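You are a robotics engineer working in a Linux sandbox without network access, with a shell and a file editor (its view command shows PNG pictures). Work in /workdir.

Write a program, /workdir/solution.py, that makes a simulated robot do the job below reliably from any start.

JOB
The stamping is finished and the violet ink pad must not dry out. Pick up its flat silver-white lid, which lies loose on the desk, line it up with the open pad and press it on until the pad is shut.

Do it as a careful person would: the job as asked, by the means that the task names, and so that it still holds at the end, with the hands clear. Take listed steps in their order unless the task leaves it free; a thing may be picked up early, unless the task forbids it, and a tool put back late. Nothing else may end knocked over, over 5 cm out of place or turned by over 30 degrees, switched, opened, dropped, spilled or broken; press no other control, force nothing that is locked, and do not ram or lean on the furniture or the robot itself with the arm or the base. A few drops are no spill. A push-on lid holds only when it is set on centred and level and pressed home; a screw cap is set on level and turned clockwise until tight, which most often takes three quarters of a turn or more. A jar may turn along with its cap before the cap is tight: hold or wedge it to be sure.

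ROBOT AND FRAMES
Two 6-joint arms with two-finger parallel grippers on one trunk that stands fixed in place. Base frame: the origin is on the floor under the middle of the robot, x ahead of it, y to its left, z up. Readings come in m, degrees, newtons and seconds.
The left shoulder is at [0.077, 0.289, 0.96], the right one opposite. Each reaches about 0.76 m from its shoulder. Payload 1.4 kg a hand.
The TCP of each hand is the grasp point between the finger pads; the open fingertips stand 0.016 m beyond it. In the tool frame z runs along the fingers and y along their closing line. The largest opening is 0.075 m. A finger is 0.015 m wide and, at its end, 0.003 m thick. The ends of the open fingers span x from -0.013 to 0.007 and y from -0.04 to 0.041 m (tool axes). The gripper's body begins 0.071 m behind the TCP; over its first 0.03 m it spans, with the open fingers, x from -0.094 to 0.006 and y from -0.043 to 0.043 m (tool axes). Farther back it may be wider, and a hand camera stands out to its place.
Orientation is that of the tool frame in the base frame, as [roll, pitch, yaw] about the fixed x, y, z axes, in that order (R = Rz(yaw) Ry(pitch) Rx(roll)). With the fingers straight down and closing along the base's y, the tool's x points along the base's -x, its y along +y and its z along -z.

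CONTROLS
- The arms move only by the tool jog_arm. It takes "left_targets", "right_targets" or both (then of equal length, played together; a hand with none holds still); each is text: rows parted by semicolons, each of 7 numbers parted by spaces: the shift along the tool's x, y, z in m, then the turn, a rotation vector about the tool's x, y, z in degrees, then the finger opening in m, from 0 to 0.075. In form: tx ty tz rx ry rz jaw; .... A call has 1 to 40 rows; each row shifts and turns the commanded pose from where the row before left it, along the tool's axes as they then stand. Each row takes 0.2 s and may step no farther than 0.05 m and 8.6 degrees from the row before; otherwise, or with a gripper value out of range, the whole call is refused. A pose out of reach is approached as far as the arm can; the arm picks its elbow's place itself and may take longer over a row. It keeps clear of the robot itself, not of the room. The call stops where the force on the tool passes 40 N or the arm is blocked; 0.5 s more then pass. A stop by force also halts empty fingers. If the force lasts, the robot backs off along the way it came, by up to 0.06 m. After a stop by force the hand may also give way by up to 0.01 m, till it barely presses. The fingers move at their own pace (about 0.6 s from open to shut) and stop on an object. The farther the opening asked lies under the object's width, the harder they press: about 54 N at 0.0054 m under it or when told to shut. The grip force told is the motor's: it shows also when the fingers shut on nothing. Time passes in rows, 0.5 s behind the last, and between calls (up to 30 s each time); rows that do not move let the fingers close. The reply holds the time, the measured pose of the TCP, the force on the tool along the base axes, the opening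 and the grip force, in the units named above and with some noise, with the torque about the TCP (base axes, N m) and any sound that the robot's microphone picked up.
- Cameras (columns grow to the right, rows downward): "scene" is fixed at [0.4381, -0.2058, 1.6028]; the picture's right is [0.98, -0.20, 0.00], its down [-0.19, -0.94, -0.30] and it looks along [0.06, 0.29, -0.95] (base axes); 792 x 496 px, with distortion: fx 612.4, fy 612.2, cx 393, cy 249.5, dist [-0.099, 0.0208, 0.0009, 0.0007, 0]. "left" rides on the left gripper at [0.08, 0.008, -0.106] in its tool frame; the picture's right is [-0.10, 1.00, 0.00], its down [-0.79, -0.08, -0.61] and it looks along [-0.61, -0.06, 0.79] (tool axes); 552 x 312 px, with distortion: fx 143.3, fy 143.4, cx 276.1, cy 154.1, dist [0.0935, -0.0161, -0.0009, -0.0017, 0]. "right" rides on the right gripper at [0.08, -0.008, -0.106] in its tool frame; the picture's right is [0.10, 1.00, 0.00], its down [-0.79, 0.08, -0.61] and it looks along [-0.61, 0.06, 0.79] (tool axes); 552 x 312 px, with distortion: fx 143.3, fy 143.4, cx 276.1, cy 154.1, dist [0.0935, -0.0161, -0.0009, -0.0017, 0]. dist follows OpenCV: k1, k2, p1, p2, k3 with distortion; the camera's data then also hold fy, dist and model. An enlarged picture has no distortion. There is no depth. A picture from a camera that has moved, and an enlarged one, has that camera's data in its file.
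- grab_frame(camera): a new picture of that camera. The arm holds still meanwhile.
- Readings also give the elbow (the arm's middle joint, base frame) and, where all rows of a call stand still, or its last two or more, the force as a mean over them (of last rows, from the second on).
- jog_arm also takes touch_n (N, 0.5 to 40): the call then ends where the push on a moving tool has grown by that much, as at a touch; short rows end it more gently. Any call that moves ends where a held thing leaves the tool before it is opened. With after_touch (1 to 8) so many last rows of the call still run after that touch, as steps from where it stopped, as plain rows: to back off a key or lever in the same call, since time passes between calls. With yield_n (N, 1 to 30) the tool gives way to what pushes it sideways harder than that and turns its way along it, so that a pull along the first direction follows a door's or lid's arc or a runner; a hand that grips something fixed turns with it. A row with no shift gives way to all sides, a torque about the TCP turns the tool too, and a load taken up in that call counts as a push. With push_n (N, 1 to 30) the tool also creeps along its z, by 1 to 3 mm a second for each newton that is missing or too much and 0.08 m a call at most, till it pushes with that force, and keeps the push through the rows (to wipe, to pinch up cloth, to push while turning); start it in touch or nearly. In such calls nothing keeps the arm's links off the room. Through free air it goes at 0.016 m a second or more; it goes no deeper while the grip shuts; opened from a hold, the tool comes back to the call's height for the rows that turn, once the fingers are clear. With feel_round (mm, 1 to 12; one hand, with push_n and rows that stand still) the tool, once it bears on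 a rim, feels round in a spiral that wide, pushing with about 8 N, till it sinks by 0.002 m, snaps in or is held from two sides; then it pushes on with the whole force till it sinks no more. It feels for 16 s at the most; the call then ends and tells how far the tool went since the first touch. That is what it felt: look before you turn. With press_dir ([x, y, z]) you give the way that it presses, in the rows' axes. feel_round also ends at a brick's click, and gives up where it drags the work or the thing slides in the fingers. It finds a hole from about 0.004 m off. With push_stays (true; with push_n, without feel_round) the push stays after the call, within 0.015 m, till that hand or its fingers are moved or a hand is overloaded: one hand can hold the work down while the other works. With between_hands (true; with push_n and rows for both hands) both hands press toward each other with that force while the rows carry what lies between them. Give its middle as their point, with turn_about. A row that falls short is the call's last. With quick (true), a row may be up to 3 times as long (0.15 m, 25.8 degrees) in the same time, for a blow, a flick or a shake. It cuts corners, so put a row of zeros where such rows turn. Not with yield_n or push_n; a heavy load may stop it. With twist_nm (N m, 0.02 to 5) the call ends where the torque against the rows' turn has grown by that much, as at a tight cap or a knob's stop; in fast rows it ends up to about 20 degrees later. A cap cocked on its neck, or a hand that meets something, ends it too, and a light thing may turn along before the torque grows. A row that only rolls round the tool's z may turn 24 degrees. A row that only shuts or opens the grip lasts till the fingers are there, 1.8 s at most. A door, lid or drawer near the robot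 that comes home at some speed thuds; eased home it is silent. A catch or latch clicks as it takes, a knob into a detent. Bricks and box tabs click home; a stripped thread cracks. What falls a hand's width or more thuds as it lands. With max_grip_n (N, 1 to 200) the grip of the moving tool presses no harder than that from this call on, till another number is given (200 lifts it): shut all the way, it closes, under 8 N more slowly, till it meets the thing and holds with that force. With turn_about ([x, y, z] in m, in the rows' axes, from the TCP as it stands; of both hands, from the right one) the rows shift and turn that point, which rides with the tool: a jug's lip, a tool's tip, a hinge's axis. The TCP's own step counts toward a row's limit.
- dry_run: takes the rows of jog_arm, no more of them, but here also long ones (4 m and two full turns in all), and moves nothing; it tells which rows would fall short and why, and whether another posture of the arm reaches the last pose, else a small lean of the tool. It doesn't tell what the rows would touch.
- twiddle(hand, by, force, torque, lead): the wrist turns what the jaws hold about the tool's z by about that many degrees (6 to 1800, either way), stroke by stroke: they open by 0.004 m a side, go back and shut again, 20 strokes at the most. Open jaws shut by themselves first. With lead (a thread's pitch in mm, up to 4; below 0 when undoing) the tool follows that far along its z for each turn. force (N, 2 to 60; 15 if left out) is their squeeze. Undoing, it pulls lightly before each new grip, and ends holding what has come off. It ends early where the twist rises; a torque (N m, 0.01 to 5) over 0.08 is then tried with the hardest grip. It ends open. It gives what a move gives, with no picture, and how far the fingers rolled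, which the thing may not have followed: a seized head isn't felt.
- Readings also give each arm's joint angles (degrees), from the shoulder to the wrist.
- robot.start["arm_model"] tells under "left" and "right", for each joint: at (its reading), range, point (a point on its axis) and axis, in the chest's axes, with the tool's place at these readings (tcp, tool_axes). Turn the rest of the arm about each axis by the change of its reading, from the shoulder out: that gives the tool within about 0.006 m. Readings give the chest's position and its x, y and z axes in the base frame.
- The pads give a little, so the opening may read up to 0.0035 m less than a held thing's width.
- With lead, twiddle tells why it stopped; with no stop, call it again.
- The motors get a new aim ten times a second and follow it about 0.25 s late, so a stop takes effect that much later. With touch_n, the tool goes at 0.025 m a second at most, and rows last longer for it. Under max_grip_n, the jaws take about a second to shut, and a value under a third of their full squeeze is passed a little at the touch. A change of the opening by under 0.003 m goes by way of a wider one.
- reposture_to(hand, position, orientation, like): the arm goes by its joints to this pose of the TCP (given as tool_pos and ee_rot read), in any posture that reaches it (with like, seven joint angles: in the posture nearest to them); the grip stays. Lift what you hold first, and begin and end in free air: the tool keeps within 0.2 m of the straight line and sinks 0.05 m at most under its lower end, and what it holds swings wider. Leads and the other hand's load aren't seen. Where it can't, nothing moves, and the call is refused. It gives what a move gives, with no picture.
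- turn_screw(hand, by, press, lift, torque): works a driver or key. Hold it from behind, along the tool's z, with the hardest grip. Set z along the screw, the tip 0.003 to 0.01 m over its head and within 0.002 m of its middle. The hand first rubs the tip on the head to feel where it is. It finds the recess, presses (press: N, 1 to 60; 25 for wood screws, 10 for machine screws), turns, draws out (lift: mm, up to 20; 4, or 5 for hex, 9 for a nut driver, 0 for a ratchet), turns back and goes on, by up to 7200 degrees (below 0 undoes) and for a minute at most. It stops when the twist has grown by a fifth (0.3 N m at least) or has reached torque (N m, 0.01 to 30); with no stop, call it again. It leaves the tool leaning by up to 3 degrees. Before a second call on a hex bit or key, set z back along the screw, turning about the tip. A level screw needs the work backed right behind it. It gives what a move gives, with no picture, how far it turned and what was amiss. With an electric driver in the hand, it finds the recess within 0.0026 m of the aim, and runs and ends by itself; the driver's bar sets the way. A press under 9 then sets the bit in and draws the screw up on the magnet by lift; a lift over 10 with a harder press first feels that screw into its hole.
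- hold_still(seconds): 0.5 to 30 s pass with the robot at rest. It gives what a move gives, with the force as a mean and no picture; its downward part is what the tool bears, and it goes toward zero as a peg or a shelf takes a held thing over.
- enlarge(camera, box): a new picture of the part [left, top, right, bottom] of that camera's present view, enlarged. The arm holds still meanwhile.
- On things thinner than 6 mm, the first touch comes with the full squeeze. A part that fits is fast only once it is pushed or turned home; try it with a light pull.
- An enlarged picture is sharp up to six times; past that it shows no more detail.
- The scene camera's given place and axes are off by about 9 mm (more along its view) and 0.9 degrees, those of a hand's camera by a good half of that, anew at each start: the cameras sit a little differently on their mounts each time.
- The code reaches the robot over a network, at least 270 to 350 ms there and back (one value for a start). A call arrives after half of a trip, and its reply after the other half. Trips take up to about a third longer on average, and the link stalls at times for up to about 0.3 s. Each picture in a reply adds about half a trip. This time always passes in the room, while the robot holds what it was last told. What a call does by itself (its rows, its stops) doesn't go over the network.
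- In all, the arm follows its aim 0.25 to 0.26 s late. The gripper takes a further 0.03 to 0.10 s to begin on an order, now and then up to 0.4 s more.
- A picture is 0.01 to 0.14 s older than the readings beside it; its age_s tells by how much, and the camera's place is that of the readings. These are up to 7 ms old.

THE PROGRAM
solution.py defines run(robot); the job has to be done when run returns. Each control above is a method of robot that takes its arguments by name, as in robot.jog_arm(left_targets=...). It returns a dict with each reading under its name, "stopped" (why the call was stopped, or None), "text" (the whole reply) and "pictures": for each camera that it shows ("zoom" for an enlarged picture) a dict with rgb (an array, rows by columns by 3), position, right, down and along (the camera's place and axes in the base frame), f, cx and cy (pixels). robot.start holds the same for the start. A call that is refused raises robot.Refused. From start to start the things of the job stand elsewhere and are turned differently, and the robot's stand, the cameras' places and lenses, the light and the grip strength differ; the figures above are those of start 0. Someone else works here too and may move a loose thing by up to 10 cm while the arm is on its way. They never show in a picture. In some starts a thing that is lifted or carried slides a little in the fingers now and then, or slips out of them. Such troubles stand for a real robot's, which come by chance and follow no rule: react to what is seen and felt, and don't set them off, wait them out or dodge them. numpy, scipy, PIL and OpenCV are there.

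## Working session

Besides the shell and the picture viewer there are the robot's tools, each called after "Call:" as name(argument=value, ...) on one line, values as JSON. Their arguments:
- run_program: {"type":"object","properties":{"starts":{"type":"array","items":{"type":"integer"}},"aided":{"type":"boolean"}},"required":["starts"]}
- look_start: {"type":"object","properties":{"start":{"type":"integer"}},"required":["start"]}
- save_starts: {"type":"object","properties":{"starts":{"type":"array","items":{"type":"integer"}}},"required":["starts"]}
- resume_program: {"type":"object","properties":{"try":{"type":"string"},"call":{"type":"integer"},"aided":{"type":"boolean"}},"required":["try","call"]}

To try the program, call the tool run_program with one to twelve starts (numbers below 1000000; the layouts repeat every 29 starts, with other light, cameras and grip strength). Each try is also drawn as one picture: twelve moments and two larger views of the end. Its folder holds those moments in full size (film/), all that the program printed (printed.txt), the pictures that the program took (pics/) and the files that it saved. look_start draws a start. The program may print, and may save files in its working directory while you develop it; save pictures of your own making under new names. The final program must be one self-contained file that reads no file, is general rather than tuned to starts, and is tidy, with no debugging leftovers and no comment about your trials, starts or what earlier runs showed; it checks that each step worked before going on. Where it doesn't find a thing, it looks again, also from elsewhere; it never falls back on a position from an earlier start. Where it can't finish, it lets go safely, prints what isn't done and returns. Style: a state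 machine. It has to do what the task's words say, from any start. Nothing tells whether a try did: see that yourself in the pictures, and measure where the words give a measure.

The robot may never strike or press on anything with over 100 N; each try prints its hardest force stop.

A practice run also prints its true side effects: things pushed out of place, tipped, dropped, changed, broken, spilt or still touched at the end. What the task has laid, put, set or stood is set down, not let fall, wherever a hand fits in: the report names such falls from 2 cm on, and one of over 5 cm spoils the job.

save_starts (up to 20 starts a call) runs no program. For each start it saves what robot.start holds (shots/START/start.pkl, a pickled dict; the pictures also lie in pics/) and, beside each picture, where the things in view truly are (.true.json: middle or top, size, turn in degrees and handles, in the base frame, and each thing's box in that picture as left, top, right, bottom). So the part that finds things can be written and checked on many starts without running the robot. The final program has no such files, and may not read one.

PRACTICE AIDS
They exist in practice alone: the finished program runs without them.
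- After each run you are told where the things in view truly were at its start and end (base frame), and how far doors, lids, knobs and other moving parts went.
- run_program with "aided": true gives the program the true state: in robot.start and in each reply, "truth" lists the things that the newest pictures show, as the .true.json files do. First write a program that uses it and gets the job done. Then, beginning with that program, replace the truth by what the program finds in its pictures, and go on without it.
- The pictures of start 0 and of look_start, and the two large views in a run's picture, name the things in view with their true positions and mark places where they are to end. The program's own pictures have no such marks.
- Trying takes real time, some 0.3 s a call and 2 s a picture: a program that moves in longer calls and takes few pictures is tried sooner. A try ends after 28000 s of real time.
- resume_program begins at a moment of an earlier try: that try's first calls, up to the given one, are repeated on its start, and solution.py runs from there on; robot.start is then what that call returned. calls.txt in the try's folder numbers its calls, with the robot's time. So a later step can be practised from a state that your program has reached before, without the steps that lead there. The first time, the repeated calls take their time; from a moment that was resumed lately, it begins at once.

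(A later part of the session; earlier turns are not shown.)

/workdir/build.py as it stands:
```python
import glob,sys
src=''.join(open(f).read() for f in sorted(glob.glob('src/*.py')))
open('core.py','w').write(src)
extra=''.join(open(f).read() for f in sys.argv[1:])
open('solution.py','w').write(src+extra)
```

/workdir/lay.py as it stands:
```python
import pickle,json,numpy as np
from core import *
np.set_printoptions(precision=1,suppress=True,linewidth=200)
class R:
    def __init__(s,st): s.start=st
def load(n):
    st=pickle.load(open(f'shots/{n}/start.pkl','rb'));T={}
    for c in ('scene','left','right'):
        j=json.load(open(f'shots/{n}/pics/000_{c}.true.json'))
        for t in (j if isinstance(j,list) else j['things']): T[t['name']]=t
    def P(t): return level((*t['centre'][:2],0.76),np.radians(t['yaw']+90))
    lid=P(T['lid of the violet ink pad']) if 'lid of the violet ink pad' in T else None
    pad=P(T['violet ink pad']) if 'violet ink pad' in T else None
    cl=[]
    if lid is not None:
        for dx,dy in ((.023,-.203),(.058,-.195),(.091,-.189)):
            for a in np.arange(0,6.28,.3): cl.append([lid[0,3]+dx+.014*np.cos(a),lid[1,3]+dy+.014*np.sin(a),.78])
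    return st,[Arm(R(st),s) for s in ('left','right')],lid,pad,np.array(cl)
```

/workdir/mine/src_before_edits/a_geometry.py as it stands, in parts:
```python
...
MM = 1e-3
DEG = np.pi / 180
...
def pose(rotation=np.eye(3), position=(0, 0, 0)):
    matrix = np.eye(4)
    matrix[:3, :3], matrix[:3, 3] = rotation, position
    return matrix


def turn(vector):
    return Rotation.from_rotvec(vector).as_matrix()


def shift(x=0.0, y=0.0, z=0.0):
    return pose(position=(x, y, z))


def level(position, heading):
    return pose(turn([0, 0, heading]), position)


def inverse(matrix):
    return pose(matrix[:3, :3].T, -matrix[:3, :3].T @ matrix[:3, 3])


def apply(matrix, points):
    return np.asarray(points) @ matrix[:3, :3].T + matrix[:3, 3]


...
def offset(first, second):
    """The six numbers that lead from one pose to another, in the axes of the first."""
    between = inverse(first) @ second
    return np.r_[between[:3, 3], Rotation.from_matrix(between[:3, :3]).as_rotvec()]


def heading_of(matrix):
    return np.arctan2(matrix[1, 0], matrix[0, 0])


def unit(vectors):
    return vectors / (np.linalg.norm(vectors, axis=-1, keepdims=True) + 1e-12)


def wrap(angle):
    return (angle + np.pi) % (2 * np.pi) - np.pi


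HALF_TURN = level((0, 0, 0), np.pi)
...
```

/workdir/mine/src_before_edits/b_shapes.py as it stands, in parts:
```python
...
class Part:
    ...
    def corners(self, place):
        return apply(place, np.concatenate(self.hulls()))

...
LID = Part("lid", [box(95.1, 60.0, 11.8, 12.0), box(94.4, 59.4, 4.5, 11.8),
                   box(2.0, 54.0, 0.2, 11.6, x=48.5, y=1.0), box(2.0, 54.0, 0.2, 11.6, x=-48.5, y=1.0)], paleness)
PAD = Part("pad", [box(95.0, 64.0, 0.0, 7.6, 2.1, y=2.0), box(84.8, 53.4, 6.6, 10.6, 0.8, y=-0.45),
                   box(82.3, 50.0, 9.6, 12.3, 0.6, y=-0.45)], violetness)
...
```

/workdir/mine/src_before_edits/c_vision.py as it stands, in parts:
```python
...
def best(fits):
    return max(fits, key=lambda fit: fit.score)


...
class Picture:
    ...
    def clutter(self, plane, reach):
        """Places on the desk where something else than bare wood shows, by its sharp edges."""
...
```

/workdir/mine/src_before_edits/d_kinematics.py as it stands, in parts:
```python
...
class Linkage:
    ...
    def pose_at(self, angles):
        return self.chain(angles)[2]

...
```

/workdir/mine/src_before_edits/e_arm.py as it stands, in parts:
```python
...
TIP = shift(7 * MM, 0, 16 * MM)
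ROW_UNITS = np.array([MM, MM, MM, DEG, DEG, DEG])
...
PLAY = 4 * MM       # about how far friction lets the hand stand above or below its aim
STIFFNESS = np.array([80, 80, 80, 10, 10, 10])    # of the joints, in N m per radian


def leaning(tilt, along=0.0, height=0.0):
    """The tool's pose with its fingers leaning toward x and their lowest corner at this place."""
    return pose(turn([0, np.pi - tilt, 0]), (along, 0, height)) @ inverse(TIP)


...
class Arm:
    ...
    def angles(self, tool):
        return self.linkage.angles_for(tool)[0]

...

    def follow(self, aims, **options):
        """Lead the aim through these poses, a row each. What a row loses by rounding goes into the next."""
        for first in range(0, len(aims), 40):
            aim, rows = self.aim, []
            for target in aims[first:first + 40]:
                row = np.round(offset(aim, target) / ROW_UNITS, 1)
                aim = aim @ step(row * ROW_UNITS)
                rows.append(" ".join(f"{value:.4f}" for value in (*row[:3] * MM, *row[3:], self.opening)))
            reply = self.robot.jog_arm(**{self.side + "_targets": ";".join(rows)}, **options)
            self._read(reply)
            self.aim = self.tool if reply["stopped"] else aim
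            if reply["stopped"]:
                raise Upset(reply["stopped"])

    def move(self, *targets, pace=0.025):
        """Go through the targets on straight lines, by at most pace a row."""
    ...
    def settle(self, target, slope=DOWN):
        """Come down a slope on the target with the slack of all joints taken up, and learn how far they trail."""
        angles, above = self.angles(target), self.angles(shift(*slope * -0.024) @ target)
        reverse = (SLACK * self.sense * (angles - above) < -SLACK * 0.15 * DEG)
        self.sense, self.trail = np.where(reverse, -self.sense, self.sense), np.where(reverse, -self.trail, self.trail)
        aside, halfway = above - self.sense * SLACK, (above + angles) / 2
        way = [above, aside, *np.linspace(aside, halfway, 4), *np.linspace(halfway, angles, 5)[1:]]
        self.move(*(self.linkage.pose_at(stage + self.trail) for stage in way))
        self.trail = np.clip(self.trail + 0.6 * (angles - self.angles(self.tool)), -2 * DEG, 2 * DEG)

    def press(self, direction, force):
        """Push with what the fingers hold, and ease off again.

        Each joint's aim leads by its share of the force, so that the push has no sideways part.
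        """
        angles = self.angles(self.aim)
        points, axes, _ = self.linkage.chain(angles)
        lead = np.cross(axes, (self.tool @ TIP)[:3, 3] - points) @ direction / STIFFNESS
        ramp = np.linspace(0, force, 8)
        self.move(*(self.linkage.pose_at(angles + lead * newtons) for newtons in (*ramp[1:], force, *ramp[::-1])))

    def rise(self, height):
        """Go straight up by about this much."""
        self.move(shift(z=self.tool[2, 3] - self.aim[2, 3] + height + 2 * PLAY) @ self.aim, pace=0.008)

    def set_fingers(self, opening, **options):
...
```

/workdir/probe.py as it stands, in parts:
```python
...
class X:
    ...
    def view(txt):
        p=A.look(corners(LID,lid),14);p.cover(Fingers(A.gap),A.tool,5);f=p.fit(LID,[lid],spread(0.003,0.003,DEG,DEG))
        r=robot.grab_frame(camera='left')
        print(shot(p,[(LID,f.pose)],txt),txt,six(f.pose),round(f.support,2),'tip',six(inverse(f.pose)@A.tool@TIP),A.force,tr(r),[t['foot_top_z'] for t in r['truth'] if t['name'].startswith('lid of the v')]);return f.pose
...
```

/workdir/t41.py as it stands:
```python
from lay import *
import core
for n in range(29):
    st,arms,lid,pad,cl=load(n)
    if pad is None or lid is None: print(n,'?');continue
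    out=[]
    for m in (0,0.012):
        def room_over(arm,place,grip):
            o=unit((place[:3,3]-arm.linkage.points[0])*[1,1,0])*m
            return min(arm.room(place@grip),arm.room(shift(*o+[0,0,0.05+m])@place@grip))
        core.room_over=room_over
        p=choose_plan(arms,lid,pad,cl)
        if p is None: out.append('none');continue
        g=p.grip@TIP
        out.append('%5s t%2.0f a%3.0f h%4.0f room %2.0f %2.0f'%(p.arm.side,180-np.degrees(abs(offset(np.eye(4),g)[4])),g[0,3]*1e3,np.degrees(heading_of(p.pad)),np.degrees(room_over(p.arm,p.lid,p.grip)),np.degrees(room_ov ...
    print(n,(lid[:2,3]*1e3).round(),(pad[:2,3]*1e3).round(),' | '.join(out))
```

View /workdir/start0/pics/000_scene.png

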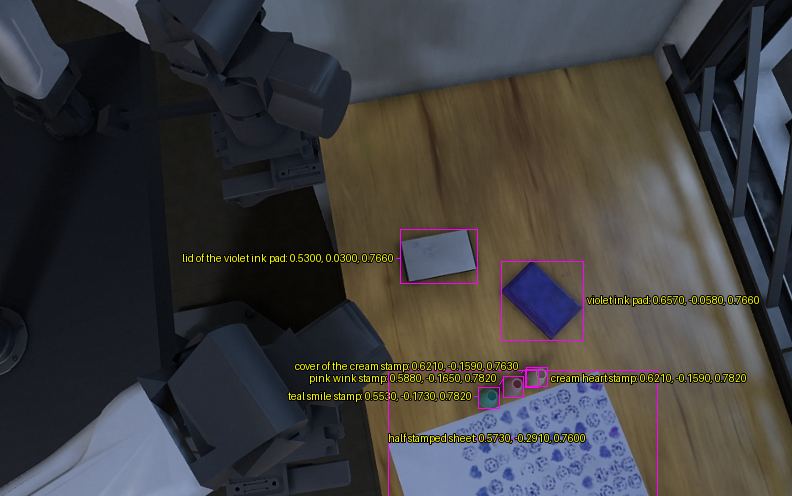

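```bash
cd /workdir && cat t43.py t31.py && python3 t41.py
```

```text
from lay import *
import core,time
from collections import Counter
m=0.012
def room_over(arm,place,grip):
    o=unit((place[:3,3]-arm.linkage.points[0])*[1,1,0])*m
    return min(arm.room(place@grip),arm.room(shift(*o+[0,0,0.05+m])@place@grip))
core.room_over=room_over
rng=np.random.default_rng(0);C=Counter()
def rate(arms,place,cl,grips): return np.array([max(worth(a,p,g,cl) for p in (place,place@HALF_TURN)) for a in arms for g in grips])
grips=[leaning(t*DEG,a*MM,0.008) for t in range(15,45,3) for a in (-5,-18,-30)]
t0=time.time()
for n in range(29):
    st,arms,lid,pad,cl=load(n)
    rl,rp=rate(arms,lid,cl,grips),rate(arms,pad,cl,grips)
    for which in ('lid','pad'):
        k=0
        while k<8:
            a=rng.uniform(0,6.28);d=rng.uniform(.05,.1);P=shift(d*np.cos(a),d*np.sin(a))@(lid if which=='lid' else pad)
            o=pad if which=='lid' else lid
            if distance(P,o)<.085 or crowding(cl,P,.1,.07)>0 or P[0,3]<lid[0,3]-.1: continue
            k+=1;r=rate(arms,P,cl,grips);ro=rp if which=='lid' else rl
            if np.isfinite(np.minimum(r,ro)).any(): C[which,'direct']+=1
            elif np.isfinite(r).any(): C[which,'apart']+=1
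            else:
                far=max(a.room(p@leaning(48*DEG,-.042,.002)) for a in arms for p in (P,P@HALF_TURN))
                C[which,'fetchable' if far>12*DEG else 'lost']+=1
print(sorted(C.items()),time.time()-t0)
from ev import *
import time
rng=np.random.default_rng(int(sys.argv[1]));bad=0;n=0;t0=time.time()
for r in records():
    if r['tag'] not in (50,38): continue
    full,lid,pad,way=prep(r,'full');zoom=prep(r,'both')[0]
    px=zoom.project(apply(pad,[(-0.035,0,TOP)]));v=violetness(zoom.sample(zoom.rgb,px))[0]
    px=zoom.project(apply(lid,[(-0.035,0,TOP)]));vl=violetness(zoom.sample(zoom.rgb,px))[0]
    out=[]
    for sig in (6,12,20):
        g=pad@step(rng.normal(size=6)*np.array([sig,sig,3,1.5,1.5,2])*ROW_UNITS)
        f=search(lambda p=None: full if p is None else zoom,PAD,g,0.18,way);n+=1
        e=None if f is None else sixd(offset(pad,facing(f.pose,pad[:3,0])))
        ok=e is not None and abs(e[:3]).max()<3;bad+=not ok
        out.append(('ok%.2f n%d'%(f.support,f.count)) if ok else 'None' if e is None else 'BAD'+fm(e)+'%.2f'%f.support)
    print(r['s'],r['tag'],'v%.2f %.2f'%(v,vl),*out)
print(bad,n,(time.time()-t0)/n)
0 [530.  30.] [657. -58.] none | none
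1 [480.  80.] [412. -52.]  left t30 a -5 h -30 room 64 64 |  left t30 a -5 h -30 room 60 59
2 [480.  80.] [493. -14.]  left t30 a -5 h  -3 room 64 45 |  left t30 a -5 h  -3 room 60 38
3 [480.  80.] [377.  -3.]  left t30 a -5 h   0 room 64 60 |  left t30 a -5 h   0 room 60 57
4 [480.  30.] [540. -70.] right t24 a -5 h  68 room 32 31 | right t27 a -5 h  68 room 29 28
5 [530.  30.] [607. -78.] right t33 a -5 h   4 room 29 28 | right t36 a -5 h   4 room 27 27
6 [530.  80.] [570. -17.]  left t36 a -5 h -15 room 64 31 |  left t39 a -5 h -15 room 63 30
7 [480.  80.] [418. -48.]  left t30 a -5 h -62 room 64 63 |  left t30 a -5 h -62 room 60 58
8 [480.  80.] [413. -49.]  left t30 a -5 h -30 room 64 65 |  left t30 a -5 h -30 room 60 59
9 [530. 130.] [491.   8.]  left t30 a -5 h -41 room 63 57 |  left t30 a -5 h -41 room 57 51
10 [480.  80.] [535. -32.] right t33 a -5 h   5 room 29 49 | right t39 a -5 h   5 room 32 53
11 [480.  80.] [504. -20.]  left t30 a -5 h -13 room 64 43 |  left t30 a -5 h -13 room 60 35
12 [480.  80.] [541. -10.]  left t30 a -5 h -17 room 64 32 |  left t33 a -5 h -17 room 65 31
13 [530. 130.] [473.  -7.]  left t30 a -5 h -77 room 63 50 |  left t30 a -5 h -77 room 57 44
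14 [480.  80.] [539. -27.] right t33 a-30 h  40 room 38 59 | right t33 a-30 h  40 room 29 54
15 [480.  80.] [436. -56.]  left t30 a -5 h-103 room 64 37 |  left t30 a -5 h-103 room 60 29
16 [530. 130.] [493.   0.]  left t30 a -5 h -11 room 63 52 |  left t30 a -5 h -11 room 57 45
17 [480.  80.] [595. -26.] right t39 a -5 h   2 room 40 34 | right t42 a -5 h   2 room 37 32
18 [530.  80.] [437. -53.]  left t30 a -5 h -22 room 54 56 |  left t30 a -5 h -22 room 48 50
19 [530.  80.] [442. -58.]  left t30 a -5 h -37 room 54 56 |  left t30 a -5 h -37 room 48 50
20 [530.  80.] [488. -58.]  left t30 a -5 h  -7 room 54 34 |  left t33 a -5 h  -7 room 53 32
21 [530.  80.] [554. -16.]  left t42 a -5 h  14 room 68 29 |  left t42 a-30 h  14 room 67 28
22 [580.  80.] [572. -29.]  left t42 a-18 h  10 room 61 25 |  left t42 a-30 h  10 room 59 20
23 [530.  30.] [431. -70.]  left t30 a -5 h -83 room 43 48 |  left t30 a -5 h -83 room 35 41
24 [580.  30.] [506. -87.]  left t36 a -5 h -66 room 34 33 |  left t39 a -5 h -66 room 33 32
25 [530.  80.] [539. -27.]  left t30 a -5 h -27 room 54 29 |  left t33 a -5 h -27 room 53 29
26 [530. 130.] [451.  22.]  left t30 a -5 h   9 room 63 55 |  left t30 a -5 h   9 room 57 51
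27 [530.  80.] [428. -42.]  left t30 a -5 h   3 room 54 50 |  left t30 a -5 h   3 room 48 46
28 [480.  80.] [520. -22.]  left t30 a -5 h  -6 room 64 33 |  left t33 a -5 h  -6 room 65 32
```

```bash
cd /workdir && python3 - <<'E'
import re
def sub(path,a,b):
    s=open(path).read();assert s.count(a)==1,(path,a,s.count(a));open(path,'w').write(s.replace(a,b))
p='src/e_arm.py'
sub(p,'''STIFFNESS = np.array([80, 80, 80, 10, 10, 10])    # of the joints, in N m per radian
''','''STIFFNESS = np.array([80, 80, 80, 10, 10, 10])    # of the joints, in N m per radian
STRAIGHT_ELBOW, EASY_ELBOW = 25 * DEG, 42 * DEG
''')
sub(p,'''    def follow(self, aims, **options):''','''    def inward(self, place):
        """The level direction from a place to the shoulder."""
        return unit((self.linkage.points[0] - place[:3, 3]) * [1, 1, 0])

    def drawn_in(self, tool, elbow=STRAIGHT_ELBOW, most=0.2):
        """The pose, drawn toward the shoulder until the elbow is bent this much: a straight arm steers badly."""
        for _ in range(int(most / (0.5 * MM))):
            if self.angles(tool)[2] >= elbow:
                break
            tool = shift(*self.inward(tool) * 0.5 * MM) @ tool
        return tool

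    def above(self, tool, height):
        return self.drawn_in(shift(z=height) @ tool, EASY_ELBOW, height / 2)

    def follow(self, aims, **options):''')
sub(p,'''np.round(offset(aim, target) / ROW_UNITS, 1)''','''np.round(offset(aim, self.drawn_in(target)) / ROW_UNITS, 1)''')
sub(p,'''        angles, above = self.angles(target), self.angles(shift(*slope * -0.024) @ target)
''','''        angles, above = (self.angles(self.drawn_in(shift(*slope * -back) @ target)) for back in (0, 0.024))
''')
sub(p,'''    def press(self, direction, force):
        """Push with what the fingers hold, and ease off again.
''','''    def press(self, direction, force, rocking):
        """Push with what the fingers hold, rock it about their tips by these angles, and ease off again.
''')
sub(p,'''        lead = np.cross(axes, (self.tool @ TIP)[:3, 3] - points) @ direction / STIFFNESS
        ramp = np.linspace(0, force, 8)
        self.move(*(self.linkage.pose_at(angles + lead * newtons) for newtons in (*ramp[1:], force, *ramp[::-1])))
''','''        lead = np.cross(axes, (self.tool @ TIP)[:3, 3] - points) @ direction * force / STIFFNESS
        ramp = np.linspace(angles, angles + lead, 8)
        rocked = [self.angles(self.drawn_in(self.aim @ TIP @ pose(turn([0, angle, 0])) @ inverse(TIP))) + lead
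                  for angle in rocking]
        self.move(*(self.linkage.pose_at(stage) for stage in (*ramp[1:], *rocked, *ramp[::-1])))
''')
sub(p,'''        """Go straight up by about this much."""
        self.move(shift(z=self.tool[2, 3] - self.aim[2, 3] + height + 2 * PLAY) @ self.aim, pace=0.008)
''','''        """Go up by about this much."""
        self.move(self.above(self.aim, self.tool[2, 3] - self.aim[2, 3] + height + 2 * PLAY), pace=0.008)
''')
E
cat > src/f_plan.py <<'E'


# ---------------------------------------------------------------- planning

Plan = namedtuple("Plan", "arm grip start end score")
GRIP_HEIGHT = 8.2 * MM      # lower fingertips would land on the pad's ledge
END = 47.5 * MM     # from the middle of the lid to the inside of its end walls
SHUT = 4.5 * MM     # how far the shut lid's frame lies above the pad's
# Grips, each with its drawback. Leaning fingers reach farther and let the camera see under the lid,
# but they bring the camera down. A grip near the part's end reaches farther too, but presses unevenly.
LID_GRIPS = [(leaning(tilt, along, GRIP_HEIGHT), 0.4 * abs(tilt - 30 * DEG) - 5 * along)
             for tilt, along in product(np.arange(15, 43, 3) * DEG, (-5 * MM, -18 * MM, -30 * MM))]
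PAD_GRIPS = [(leaning(tilt, -41 * MM, 2.5 * MM), 0.2 * tilt) for tilt in np.arange(24, 49, 3) * DEG]


def inclined(x, y, z, pitch=0.0):
    """The lid's pose in the pad's frame, shifted by this much at its near wall and with its far end raised."""
    return shift(x - END, y, z) @ pose(turn([0, -pitch, 0])) @ shift(END)


def distance(first, second):
    return np.linalg.norm((first - second)[:2, 3])


def crowding(clutter, place, length, width):
    """From 0 to 1, how surely something else stands on the desk under a rectangle round this place."""
    inside = (abs(apply(inverse(place), clutter)[:, :2]) < [length / 2, width / 2]).all(axis=1)
    return min(inside.sum() / 8, 1)


def worth(arm, place, grip, clutter):
    """How well a grip suits a place, by the joints' room there and farther out, and by a low camera's risk."""
    camera = (grip @ arm.mount)[:3, 3]
    risk = 20 * crowding(clutter, place @ pose(position=camera), 0.1, 0.1) * max(0.075 - camera[2], 0)
    room, spare = arm.room(place @ grip), arm.room(shift(*arm.inward(place) * -0.012 + [0, 0, 0.06]) @ place @ grip)
    return min(room, spare, 28 * DEG) - risk if room > 8 * DEG and risk < 0.4 else -np.inf


def choose_plan(arms, grips, start, end, clutter):
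    """The best arm and grip for working at two places, and these as that hand faces them; None if out of reach."""
    plans = []
    for arm, (grip, drawback) in product(arms, grips):
        starts, ends = ([(place, worth(arm, place, grip, clutter)) for place in (part, part @ HALF_TURN)]
                        for part in (start, end))
        for (first, first_worth), (last, last_worth) in product(starts, ends):
            turning = 0.02 * abs(wrap(heading_of(last) - heading_of(first)))
            plans.append(Plan(arm, grip, first, last, min(first_worth, last_worth) - drawback - turning))
    plan = best(plans)
    return plan if np.isfinite(plan.score) else None


def choose_views(arm, pad, grip, clutter):
    """Where to hold the lid, in the pad's frame, so that the camera sees the pad: under it, then beside it."""
    def cost(view):
        return (crowding(clutter, pad @ view, 0.13, 0.11) + 8 * max(15 * DEG - arm.room(pad @ view @ grip), 0)
                - 4 * view[0, 3])

    groups = [[shift(x, 0, 0.042) for x in (0.012, 0)]]
    groups += [[shift(x, y, 0.046) for x in (0, -0.03, -0.06)] for y in (-0.08, 0.08)]
    above, *beside = (min(group, key=cost) for group in groups)
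    return [above] + [view for view in sorted(beside, key=cost) if arm.room(pad @ view @ grip) > 0]


def choose_spot(hands, home, pad, clutter):
    """A free place for the lid near its first one. It has to suit each of these arms and grips, the first most."""
    def cost(place):
        worths = np.clip([worth(arm, place, grip, clutter) for arm, grip in hands], -20 * DEG, 20 * DEG)
        return (distance(place, home) + 0.03 * abs(heading_of(place)) + crowding(clutter, place, 0.14, 0.12)
                - worths[0] - worths.sum())

    front = np.clip(pad[0, 3], home[0, 3] - 0.06, home[0, 3])
    spots = [level((front + x, home[1, 3] + y, pad[2, 3]), heading) for x, y, heading
             in product(np.arange(6) * 0.03, np.arange(-5, 4) * 0.03, np.arange(-60, 61, 20) * DEG)]
    return min((spot for spot in spots if distance(spot, pad) > 0.125), key=cost)
E
cat > /tmp/t50.py <<'E'
from lay import *
import time
for n in range(29):
    st,arms,lid,pad,cl=load(n)
    t=time.time();p=choose_plan(arms,LID_GRIPS,lid,pad,cl);t=time.time()-t
    q=choose_plan(arms,LID_GRIPS,pad,pad,cl)
    def d(p):
        if p is None: return 'none'
        g=p.grip@TIP
        return '%5s t%2.0f a%3.0f h%4.0f room %2.0f %2.0f s%.2f'%(p.arm.side,180-np.degrees(abs(offset(np.eye(4),g)[4])),g[0,3]*1e3,np.degrees(heading_of(p.end)),np.degrees(p.arm.room(p.start@p.grip)),np.degrees(p.arm.room(p.end@p.grip)),p.score)
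    x=''
    if q is None or q.score<0.1: x='FETCH '+d(choose_plan(arms,PAD_GRIPS,pad,pad,np.r_[cl,LID.corners(lid)]))
    print(n,d(p),'|',d(q),x,'%.1f'%t)
E
cp /tmp/t50.py t50.py; python3 build.py && python3 t50.py
```

```text
0 none | none FETCH none 0.1
1  left t30 a -5 h -30 room 73 68 s0.45 |  left t30 a -5 h -30 room 68 68 s0.46  0.1
2  left t30 a -5 h  -3 room 73 49 s0.46 |  left t30 a -5 h  -3 room 49 49 s0.46  0.1
3  left t30 a -5 h   0 room 73 66 s0.46 |  left t30 a -5 h   0 room 66 66 s0.46  0.1
4 right t30 a -5 h  68 room 47 46 s0.44 | right t30 a -5 h  68 room 46 46 s0.46  0.1
5 right t36 a -5 h   4 room 40 40 s0.41 | right t36 a -5 h   4 room 40 40 s0.42  0.1
6  left t39 a -5 h -15 room 70 41 s0.40 |  left t39 a -5 h -15 room 41 41 s0.40  0.1
7  left t30 a -5 h -62 room 73 67 s0.44 |  left t30 a -5 h -62 room 67 67 s0.46  0.1
8  left t30 a -5 h -30 room 73 68 s0.45 |  left t30 a -5 h -30 room 68 68 s0.46  0.1
9  left t30 a -5 h -41 room 66 61 s0.45 |  left t30 a -5 h -41 room 61 61 s0.46  0.1
10 right t39 a -5 h   5 room 43 62 s0.40 | right t30 a -5 h   5 room 47 47 s0.46  0.1
11  left t30 a -5 h -13 room 73 47 s0.46 |  left t30 a -5 h -13 room 47 47 s0.46  0.1
12  left t33 a -5 h -17 room 71 43 s0.44 |  left t33 a -5 h -17 room 43 43 s0.44  0.1
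13  left t30 a -5 h -77 room 66 54 s0.44 |  left t30 a -5 h -77 room 54 54 s0.46  0.1
14 right t33 a-18 h  40 room 38 58 s0.31 | right t30 a -5 h  40 room 48 48 s0.46  0.1
15  left t30 a -5 h-103 room 73 42 s0.43 |  left t30 a -5 h-103 room 42 42 s0.46  0.1
16  left t30 a -5 h -11 room 66 55 s0.46 |  left t30 a -5 h -11 room 55 55 s0.46  0.1
17 right t42 a -5 h   2 room 48 43 s0.38 | right t42 a -5 h   2 room 43 43 s0.38  0.1
18  left t30 a -5 h -22 room 58 60 s0.46 |  left t30 a -5 h -22 room 60 60 s0.46  0.1
19  left t30 a -5 h -37 room 58 60 s0.45 |  left t30 a -5 h -37 room 60 60 s0.46  0.1
20  left t33 a -5 h  -7 room 63 44 s0.44 | right t30 a -5 h  -7 room 65 65 s0.46  0.1
21  left t42 a-30 h  14 room 67 40 s0.25 | right t33 a -5 h  14 room 44 44 s0.44  0.1
22  left t42 a-30 h  10 room 67 34 s0.11 | right t36 a -5 h  10 room 45 45 s0.42  0.1
23  left t30 a -5 h -83 room 47 52 s0.43 |  left t30 a -5 h -83 room 52 52 s0.46  0.1
24  left t39 a -5 h -66 room 44 43 s0.38 |  left t39 a -5 h -66 room 43 43 s0.40  0.1
25  left t33 a -5 h -27 room 63 41 s0.43 |  left t33 a -5 h -27 room 41 41 s0.44  0.1
26  left t30 a -5 h   9 room 66 64 s0.46 |  left t30 a -5 h   9 room 64 64 s0.46  0.1
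27  left t30 a -5 h   3 room 58 57 s0.46 |  left t30 a -5 h   3 room 57 57 s0.46  0.1
28  left t33 a -5 h  -6 room 71 44 s0.44 | right t30 a -5 h  -6 room 46 46 s0.46  0.1
```

```bash
cd /workdir && cat > t51.py <<'E'
from lay import *
st,arms,lid,pad,cl=load(0)
print(np.degrees(heading_of(lid)),np.degrees(heading_of(pad)))
for arm in arms:
  for f in (np.eye(4),HALF_TURN):
    for g,_ in PAD_GRIPS:
        pl=pad@f;cam=(g@arm.mount)[:3,3];r=np.degrees(arm.room(pl@g))
        if r>-11: print(arm.side,round(np.degrees(heading_of(pl))),round(180-np.degrees(abs(offset(np.eye(4),g)[4]))),'room %.1f'%r,'cam',apply(pl,cam)*1e3,crowding(cl,pl@pose(position=cam),.1,.1),crowding(LID.corners(lid),pl@pose(position=cam),.1,.1), 'cam in lid frame',apply(inverse(lid)@pl,cam)*1e3)
E
python3 t51.py
```

```text
0.0 123.00000000000001
left -57 45 room 3.8 cam [567.5  97.1 796.7] 0.0 1.0 cam in lid frame [37.5 67.1 36.7]
left -57 48 room 15.8 cam [566.6  98.5 789.5] 0.0 1.0 cam in lid frame [36.6 68.5 29.5]
```

```bash
cd /workdir && ls runs/020_start0 runs/020_start0/pics | head -40; cat runs/020_start0/printed.txt | head -60; cat probe4.py | head -60
```

```text
runs/020_start0:
calls.txt
film
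film.png
pics
printed.txt
solution.py

runs/020_start0/pics:
000_left.json
000_left.png
000_right.json
000_right.png
000_scene.json
000_scene.png
start room 55 err [-1.3  3.6  2.7] F [-5.9  2.3  1. ] elbow 80.9 | 
0.64 room 37 err [1.1 2.  5.7] F [-7.3  4.1  0.1] elbow 63.5 | 
  dn room 38 err [2.2 1.7 9.9] F [-0.1  1.4  1.8] elbow 64.2 | 
  up room 37 err [ -3.2   2.7 -10.8] F [-7.   1.8 -1.3] elbow 63.5 | 
0.655 room 28 err [ 2.6  1.7 10.3] F [-2.6  2.1 -0.4] elbow 54.2 | 
  dn room 30 err [ 3.7  0.9 12. ] F [ 5.6 -1.4  0.7] elbow 55.1 | 
  up room 28 err [ -1.9   3.7 -10.6] F [-2.1  1.4 -1.8] elbow 54.6 | 
0.665 room 21 err [1.7 2.3 8.8] F [-11.2   4.8   0.1] elbow 47.8 | 
  dn room 23 err [ 2.8  1.7 10. ] F [-1.7  1.6  1.6] elbow 48.5 | 
  up room 21 err [ -2.8   3.6 -11.1] F [-3.4  1.5 -2.3] elbow 47.9 | 
0.672 room 15 err [ 3.8  1.1 13.2] F [-8.4  4.9  1. ] elbow 41.7 | 
  dn room 18 err [ 3.5  0.4 10.5] F [ 2.9 -1.2  1.2] elbow 42.6 | 
  up room 15 err [ -1.6   3.3 -10.7] F [-10.3   4.3  -1.2] elbow 41.8 | 
0.678 room 9 err [ 3.3  0.8 11.3] F [-6.1  3.3  0.9] elbow 35.3 | 
  dn room 12 err [ 1.6  1.9 10. ] F [-8.9  4.3  1.5] elbow 38.6 | 
  up room 9 err [-0.   2.1 -2.1] F [ 1.1 -0.1 -0.8] elbow 36.2 | 
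0.685 room -2 err [ 3.4  1.1 10.8] F [-1.   1.1  0.9] elbow 24.9 | 
  dn room 3 err [ 2.   0.7 10.7] F [ 5.6 -2.1  1.8] elbow 29.5 | 
  up room -2 err [ 0.7  2.1 -1.1] F [0.7 0.4 0.4] elbow 24.7 | 
0.7 room -18 err [-9.   7.5  8.2] F [-4.4  3.4  1.8] elbow 17.9 | 
  dn room -17 err [-14.6  10.1 -11.1] F [-0.5  0.3  0.5] elbow 25.0 | 
  up room -18 err [-12.9   9.5  -9.4] F [ 2.6 -0.4 -3.5] elbow 20.4 | 
0.66 room 25 err [-13.8   7.5  -8.8] F [11.2 -5.2 -0.4] elbow 59.4 | 
  dn room 27 err [-9.5  5.9  9.6] F [-0.7  1.   1.5] elbow 60.3 | 
  up room 25 err [-15.6   8.4 -12.2] F [-1.5  1.3 -2. ] elbow 59.7 | 
0.6 room 55 err [-14.1   7.3  -7.8] F [ 7.  -2.8 -1.2] elbow 85.5 | 
  dn room 56 err [-9.1  5.3  9.4] F [ 0.2 -0.1  2.6] elbow 86.4 | 
  up room 55 err [-15.9   8.8 -13.4] F [ 0.1 -1.3 -2.5] elbow 86.4 | 
['stopped', 'text', 'time', 'left_tool_pos', 'left_ee_rot', 'left_force', 'left_moment', 'left_finger_gap', 'left_grip_force', 'left_joint angles', 'left_elbow', 'right_tool_pos', 'right_ee_rot', 'right_force', 'right_moment', 'right_finger_gap', 'right_grip_force', 'right_joint angles', 'right_elbow', "left joints allow a turn about the tool's z of", 'chest position', 'chest axes', 'truth', 'pictures']
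time: 48.8
left_tool_pos: [0.5486, 0.03, 0.8245]
left_ee_rot: [-179.3, 46.8, 123.9]
left_force: [0.1, -1.3, -2.5]
left_moment: [0.01, -0.09, 0.04]
left_finger_gap: 0.075
left_grip_force: 0.0
left_joint angles: [23.7, 45.6, 0.0, 86.4, 6.4, 66.4, -23.6]
left_elbow: [0.2513, 0.2161, 1.145]
right_tool_pos: [0.1975, -0.2787, 0.9955]
right_ee_rot: [-180.0, 0.0, -175.3]
right_force: [1.6, 0.8, 1.1]
right_moment: [0.03, -0.01, -0.05]
right_finger_gap: 0.075
right_grip_force: 0.1
right_joint angles: [7.8, -19.5, 0.0, 117.1, 82.3, 90.0, 3.1]
right_elbow: [-0.007, -0.3091, 1.2088]
left joints allow a tur

np.set_printoptions(precision=1,suppress=True,linewidth=200)
class Spy:
    def __init__(s,r): s.r=r;s.start=r.start;s.Refused=r.Refused
    def __getattr__(s,k):
        def call(**kw):
            s.last=getattr(s.r,k)(**kw);return s.last
        return call
def run(robot):
    robot=Spy(robot);job=Job(robot);job.park()
    arm=job.arms[0]
    def at(r,z=0.82): return level((0.077+r*np.cos(-31*DEG),0.289+r*np.sin(-31*DEG),z),-57*DEG)@leaning(48*DEG,-0.042,0.002)
    def rep(t):
        print(t,'room %.0f'%np.degrees(arm.room(arm.aim)),'err',(arm.tool-arm.aim)[:3,3]*1e3,'F',arm.force,'elbow',robot.last['left_joint angles'][3],'|',robot.last['text'].split('time')[0][:200].replace('\n',' '))
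    arm.swing(at(0.60));rep('start')
    for r in (0.64,0.655,0.665,0.672,0.678,0.685,0.70,0.66,0.60):
        try:
            arm.move(at(r),pace=0.008);rep(r)
            arm.move(at(r,0.80),pace=0.008);rep('  dn')
            arm.move(at(r),pace=0.008);rep('  up')
        except Upset as e: rep('%s STOP'%r)
    print(list(robot.last));print(robot.last['text'][:600])
```

```bash
cd /workdir && python3 - <<'E'
import glob,re,numpy as np
np.set_printoptions(precision=1,suppress=True,linewidth=200)
for f in sorted(glob.glob('runs/01[78]_start*/log.txt')):
    L=open(f).read().split('\n')
    lids=[(i,l) for i,l in enumerate(L) if re.match(r'\s+\d+ lid',l)]
    v=lambda l: np.array([float(x) for x in l.split('[')[1].split(']')[0].split()])
    ig=[i for i,l in enumerate(L) if l.startswith('GRASP')][0]
    ic=[i for i,l in enumerate(L) if l.startswith('CARRY')]
    h=[v(l) for i,l in lids if i<ig][-1]
    h2=[v(l) for i,l in lids if i<ic[0]][-3] if ic else h*np.nan
    pads=[(i,l) for i,l in enumerate(L) if re.match(r'\s+\d+ pad',l)]
    ise=[i for i,l in enumerate(L) if l.startswith('SEAT')]
    ph=[v(l) for i,l in pads if i<ise[0]][-1] if ise else h*np.nan
    print(f[5:-8],h[3:5],h2[3:5],ph[3:5],[l.strip() for l in L if 'CAL' in l][0],sum('TRIAL' in l for l in L))
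E
```

```text
017_start13 [-2.3 -1.7] [-2.7 -1.4] [-1.2 -1.4] CAL True [1.5 -1.0 -1.4 -0.0 0.1 0.3] 1
017_start22 [2.6 1.2] [3.  0.5] [ 3.1 -0.3] CAL True [-1.3 -6.2 2.2 -0.0 0.1 -0.1] 1
017_start27 [-1.6 -1.4] [-1.2 -1.9] [-1.4 -1.2] CAL True [1.3 0.8 -7.0 0.0 -0.0 -0.3] 1
017_start39 [-0.3 -0.1] [0.6 0. ] [0.1 0.4] CAL True [7.5 -1.0 1.3 0.0 -0.1 -0.4] 1
017_start4 [-1.9  1.4] [-1.9  1.3] [2.2 0.2] CAL True [-2.6 -1.4 2.3 0.0 0.0 0.0] 2
017_start8 [-0.3 -0.9] [-0.2 -0.7] [-0.7 -0.1] CAL True [1.1 0.6 -11.8 -0.1 -0.0 -0.0] 1
018_start1 [1.  2.4] [1.8 2.7] [0.2 1.5] CAL True [0.2 -2.5 1.8 -0.0 -0.0 -0.2] 1
018_start11 [-1.5  2.1] [-0.9  1.7] [-1.6  1. ] CAL True [4.5 1.4 5.8 -0.0 0.1 0.1] 1
018_start12 [-1.2  1.4] [-1.6  2.3] [-2.3  1.6] CAL True [1.2 0.3 -4.1 -0.1 -0.1 0.2] 1
018_start14 [ 2.1 -2.2] [ 2.8 -2.5] [ 0.1 -1. ] CAL True [-2.0 -7.1 10.7 -0.1 0.1 0.2] 1
018_start16 [-2.1 -0.1] [-1.6 -0.4] [-2.3 -0.4] CAL True [2.7 1.6 11.4 -0.2 -0.0 -0.3] 1
018_start17 [ 4.2 -1.4] [ 5.5 -1.9] [ 3.2 -0.1] CAL True [2.5 -1.1 0.9 -0.1 -0.1 -0.6] 9
018_start2 [-1.3  0.2] [-1.1 -0.6] [-1.5 -0.1] CAL True [-2.2 4.3 7.5 -0.0 0.0 0.2] 1
018_start4 [-1.3  2. ] [-1.8  1.3] [ 0.3 -0.9] CAL True [-2.6 -1.4 2.3 0.0 0.0 0.1] 1
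018_start5 [-0.6  2.1] [0.1 2.4] [0.3 1.5] CAL True [1.4 -1.4 -8.1 -0.1 0.1 0.2] 1
018_start6 [1.5 0.3] [ 1.8 -0.3] [ 1.5 -0.1] CAL True [3.0 -3.2 4.7 -0.0 0.0 -0.3] 1
018_start7 [-0.1  3.3] [0.6 3.7] [nan nan] CAL True [1.2 -1.7 -1.4 -0.1 -0.0 -0.1] 0
018_start9 [-0.6 -2.6] [-0.8 -2.5] [-0.4 -0.3] CAL True [-1.4 -0.6 -11.6 -0.1 -0.1 -0.0] 3
```

```bash
cd /workdir && cat > src/f_plan.py <<'E'


# ---------------------------------------------------------------- planning

Plan = namedtuple("Plan", "arm grip start end score")
GOOD, POOR, HOPELESS = 0.3, -0.1, -0.6      # scores of plans
GRIP_HEIGHT = 8.2 * MM      # lower fingertips would land on the pad's ledge
END = 47.5 * MM     # from the middle of the lid to the inside of its end walls
SHUT = 4.5 * MM     # how far the shut lid's frame lies above the pad's


def inclined(x, y, z, pitch=0.0):
    """The lid's pose in the pad's frame, shifted by this much at its near wall and with its far end raised."""
    return shift(x - END, y, z) @ pose(turn([0, -pitch, 0])) @ shift(END)


def distance(first, second):
    return np.linalg.norm((first - second)[:2, 3])


def crowding(clutter, place, length, width):
    """From 0 to 1, how surely something else stands on the desk under a rectangle round this place."""
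    inside = (abs(apply(inverse(place), clutter)[:, :2]) < [length / 2, width / 2]).all(axis=1)
    return min(inside.sum() / 8, 1)


def camera_risk(arm, place, grip, clutter):
    """What it costs a plan that the hand's camera comes low over clutter."""
    camera = (grip @ arm.mount)[:3, 3]
    risk = 20 * crowding(clutter, place @ pose(position=camera), 0.1, 0.1) * max(0.075 - camera[2], 0)
    return risk if risk < 0.4 else np.inf


def worth(arm, place, grip, clutter):
    """How well a grip suits a place, by the room that the joints have there and a little beyond."""
    beyond = shift(z=0.06) @ shift(*arm.inward(place) * -0.012) @ place
    return min(arm.room(place @ grip), arm.room(beyond @ grip), 28 * DEG) - camera_risk(arm, place, grip, clutter)


def choose_plan(arms, start, end, clutter):
    """The best arm and grip for taking the lid from one place to another, and both as that hand faces them.

    Leaning fingers reach farther and let the camera see under the lid, but they bring the camera down.
    A grip near the lid's end reaches farther too, but presses unevenly.
    """
    plans = []
    for arm, tilt, along in product(arms, np.arange(15, 43, 3) * DEG, (-5 * MM, -18 * MM, -30 * MM)):
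        grip = leaning(tilt, along, GRIP_HEIGHT)
        for first, last in product((start, start @ HALF_TURN), (end, end @ HALF_TURN)):
            score = (min(worth(arm, place, grip, clutter) for place in (first, last)) + 5 * along
                     - 0.4 * abs(tilt - 30 * DEG) - 0.02 * abs(wrap(heading_of(last) - heading_of(first))))
            plans.append(Plan(arm, grip, first, last, score))
    return best(plans)


def choose_fetch(arms, pad, way, clutter):
    """The best arm and grip for sliding the pad a little closer by its near end, and from where to where."""
    plans = []
    for arm, tilt, start in product(arms, np.arange(24, 51) * DEG, (pad, pad @ HALF_TURN)):
        grip = shift(y=np.sign(start[:3, 0] @ way) * PAD.boxes[0].middle[1]) @ leaning(tilt, -41 * MM, 2.5 * MM)
        x, y, _ = apply(inverse(start), arm.linkage.points[0])
        twist = np.clip(np.arctan2(-y, -x), -20 * DEG, 20 * DEG)
        end = shift(*arm.inward(start) * 0.04) @ start @ level((0, 0, 0), twist)
        risk = max(camera_risk(arm, place, grip, clutter) for place in (start, end))
        plans.append(Plan(arm, grip, start, end, min(arm.room(start @ grip), 14 * DEG) - 0.3 * tilt - risk))
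    return best(plans)


def choose_views(arm, pad, grip, clutter):
    """Where to hold the lid, in the pad's frame, so that the camera sees the pad: under it, then beside it."""
    def cost(view):
        return (crowding(clutter, pad @ view, 0.13, 0.11) + 8 * max(15 * DEG - arm.room(pad @ view @ grip), 0)
                - 4 * view[0, 3])

    groups = [[shift(x, 0, 0.042) for x in (0.012, 0)]]
    groups += [[shift(x, y, 0.046) for x in (0, -0.03, -0.06)] for y in (-0.08, 0.08)]
    above, *beside = (min(group, key=cost) for group in groups)
    return [above] + [view for view in sorted(beside, key=cost) if arm.room(pad @ view @ grip) > 0]


def choose_spot(hands, home, pad, clutter):
    """A free place for the lid near its first one. It has to suit each of these arms and grips, the first most."""
    def cost(place):
        worths = np.clip([worth(arm, place, grip, clutter) for arm, grip in hands], -20 * DEG, 20 * DEG)
        return (distance(place, home) + 0.03 * abs(heading_of(place)) + crowding(clutter, place, 0.14, 0.12)
                - worths[0] - worths.sum())

    front = np.clip(pad[0, 3], home[0, 3] - 0.06, home[0, 3])
    spots = [level((front + x, home[1, 3] + y, pad[2, 3]), heading) for x, y, heading
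             in product(np.arange(6) * 0.03, np.arange(-5, 4) * 0.03, np.arange(-60, 61, 20) * DEG)]
    return min((spot for spot in spots if distance(spot, pad) > 0.125), key=cost)
E
cat > t50.py <<'E'
from lay import *
import time
def d(p):
    g=p.grip@TIP
    return '%5s t%2.0f a%3.0f h%4.0f room %2.0f %2.0f s%.2f'%(p.arm.side,180-np.degrees(abs(offset(np.eye(4),g)[4])),g[0,3]*1e3,np.degrees(heading_of(p.end)),np.degrees(p.arm.room(p.start@p.grip)),np.degrees(p.arm.room(p.end@p.grip)),p.score)
for n in (0,14,17,21,22,24):
    st,arms,lid,pad,cl=load(n)
    t=time.time();p=choose_plan(arms,lid,pad,cl);t=time.time()-t
    q=choose_plan(arms,pad,pad,cl)
    print(n,d(p),'|',d(q),'%.1f'%t)
    if q.score<0.1:
        f=choose_fetch(arms,pad,pad[:3,0],cl);print('  FETCH',d(f),f.end[:3,3]*1e3)
        print('  then',d(choose_plan(arms,lid,f.end,cl)),'|',d(choose_plan(arms,f.end,f.end,cl)))
    t=time.time();s=choose_spot([(p.arm,p.grip),(q.arm,q.grip)],lid,pad,cl);print('  spot',(s-lid)[:2,3]*1e3,np.degrees(heading_of(s)),time.time()-t,d(choose_plan(arms,s,pad,cl)))
E
python3 build.py && python3 t50.py
```

```text
0  left t42 a-30 h -57 room 64 -19 s-0.74 |  left t42 a-30 h -57 room -19 -19 s-0.72 0.1
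  FETCH  left t48 a-41 h -37 room 17 51 s-0.01 [622.7 -37.4 760. ]
  then  left t42 a-30 h -37 room 64 34 s0.13 |  left t42 a-30 h -37 room 34 34 s0.14
  spot [0. 0.] 0.0 0.09238672256469727  left t42 a-30 h -57 room 64 -19 s-0.74
14 right t33 a-18 h  40 room 38 58 s0.31 | right t30 a -5 h  40 room 48 48 s0.46 0.1
  spot [ 0. 30.] 40.0 0.0788271427154541 right t33 a -5 h  40 room 38 53 s0.37
17 right t42 a -5 h   2 room 48 43 s0.38 | right t42 a -5 h   2 room 43 43 s0.38 0.1
  spot [0. 0.] 0.0 0.09854984283447266 right t42 a -5 h   2 room 48 43 s0.38
21  left t42 a-30 h  14 room 67 40 s0.25 | right t33 a -5 h  14 room 44 44 s0.44 0.1
  spot [ 0. 30.] 40.0 0.10267901420593262 right t42 a -5 h  14 room 39 60 s0.36
22  left t42 a-30 h  10 room 67 34 s0.11 | right t36 a -5 h  10 room 45 45 s0.42 0.1
  spot [-8. 30.] 0.0 0.1416311264038086  left t42 a-30 h  10 room 71 34 s0.11
24  left t39 a -5 h -66 room 44 43 s0.38 |  left t39 a -5 h -66 room 43 43 s0.40 0.1
  spot [0. 0.] 0.0 0.1593031883239746  left t39 a -5 h -66 room 44 43 s0.38
```

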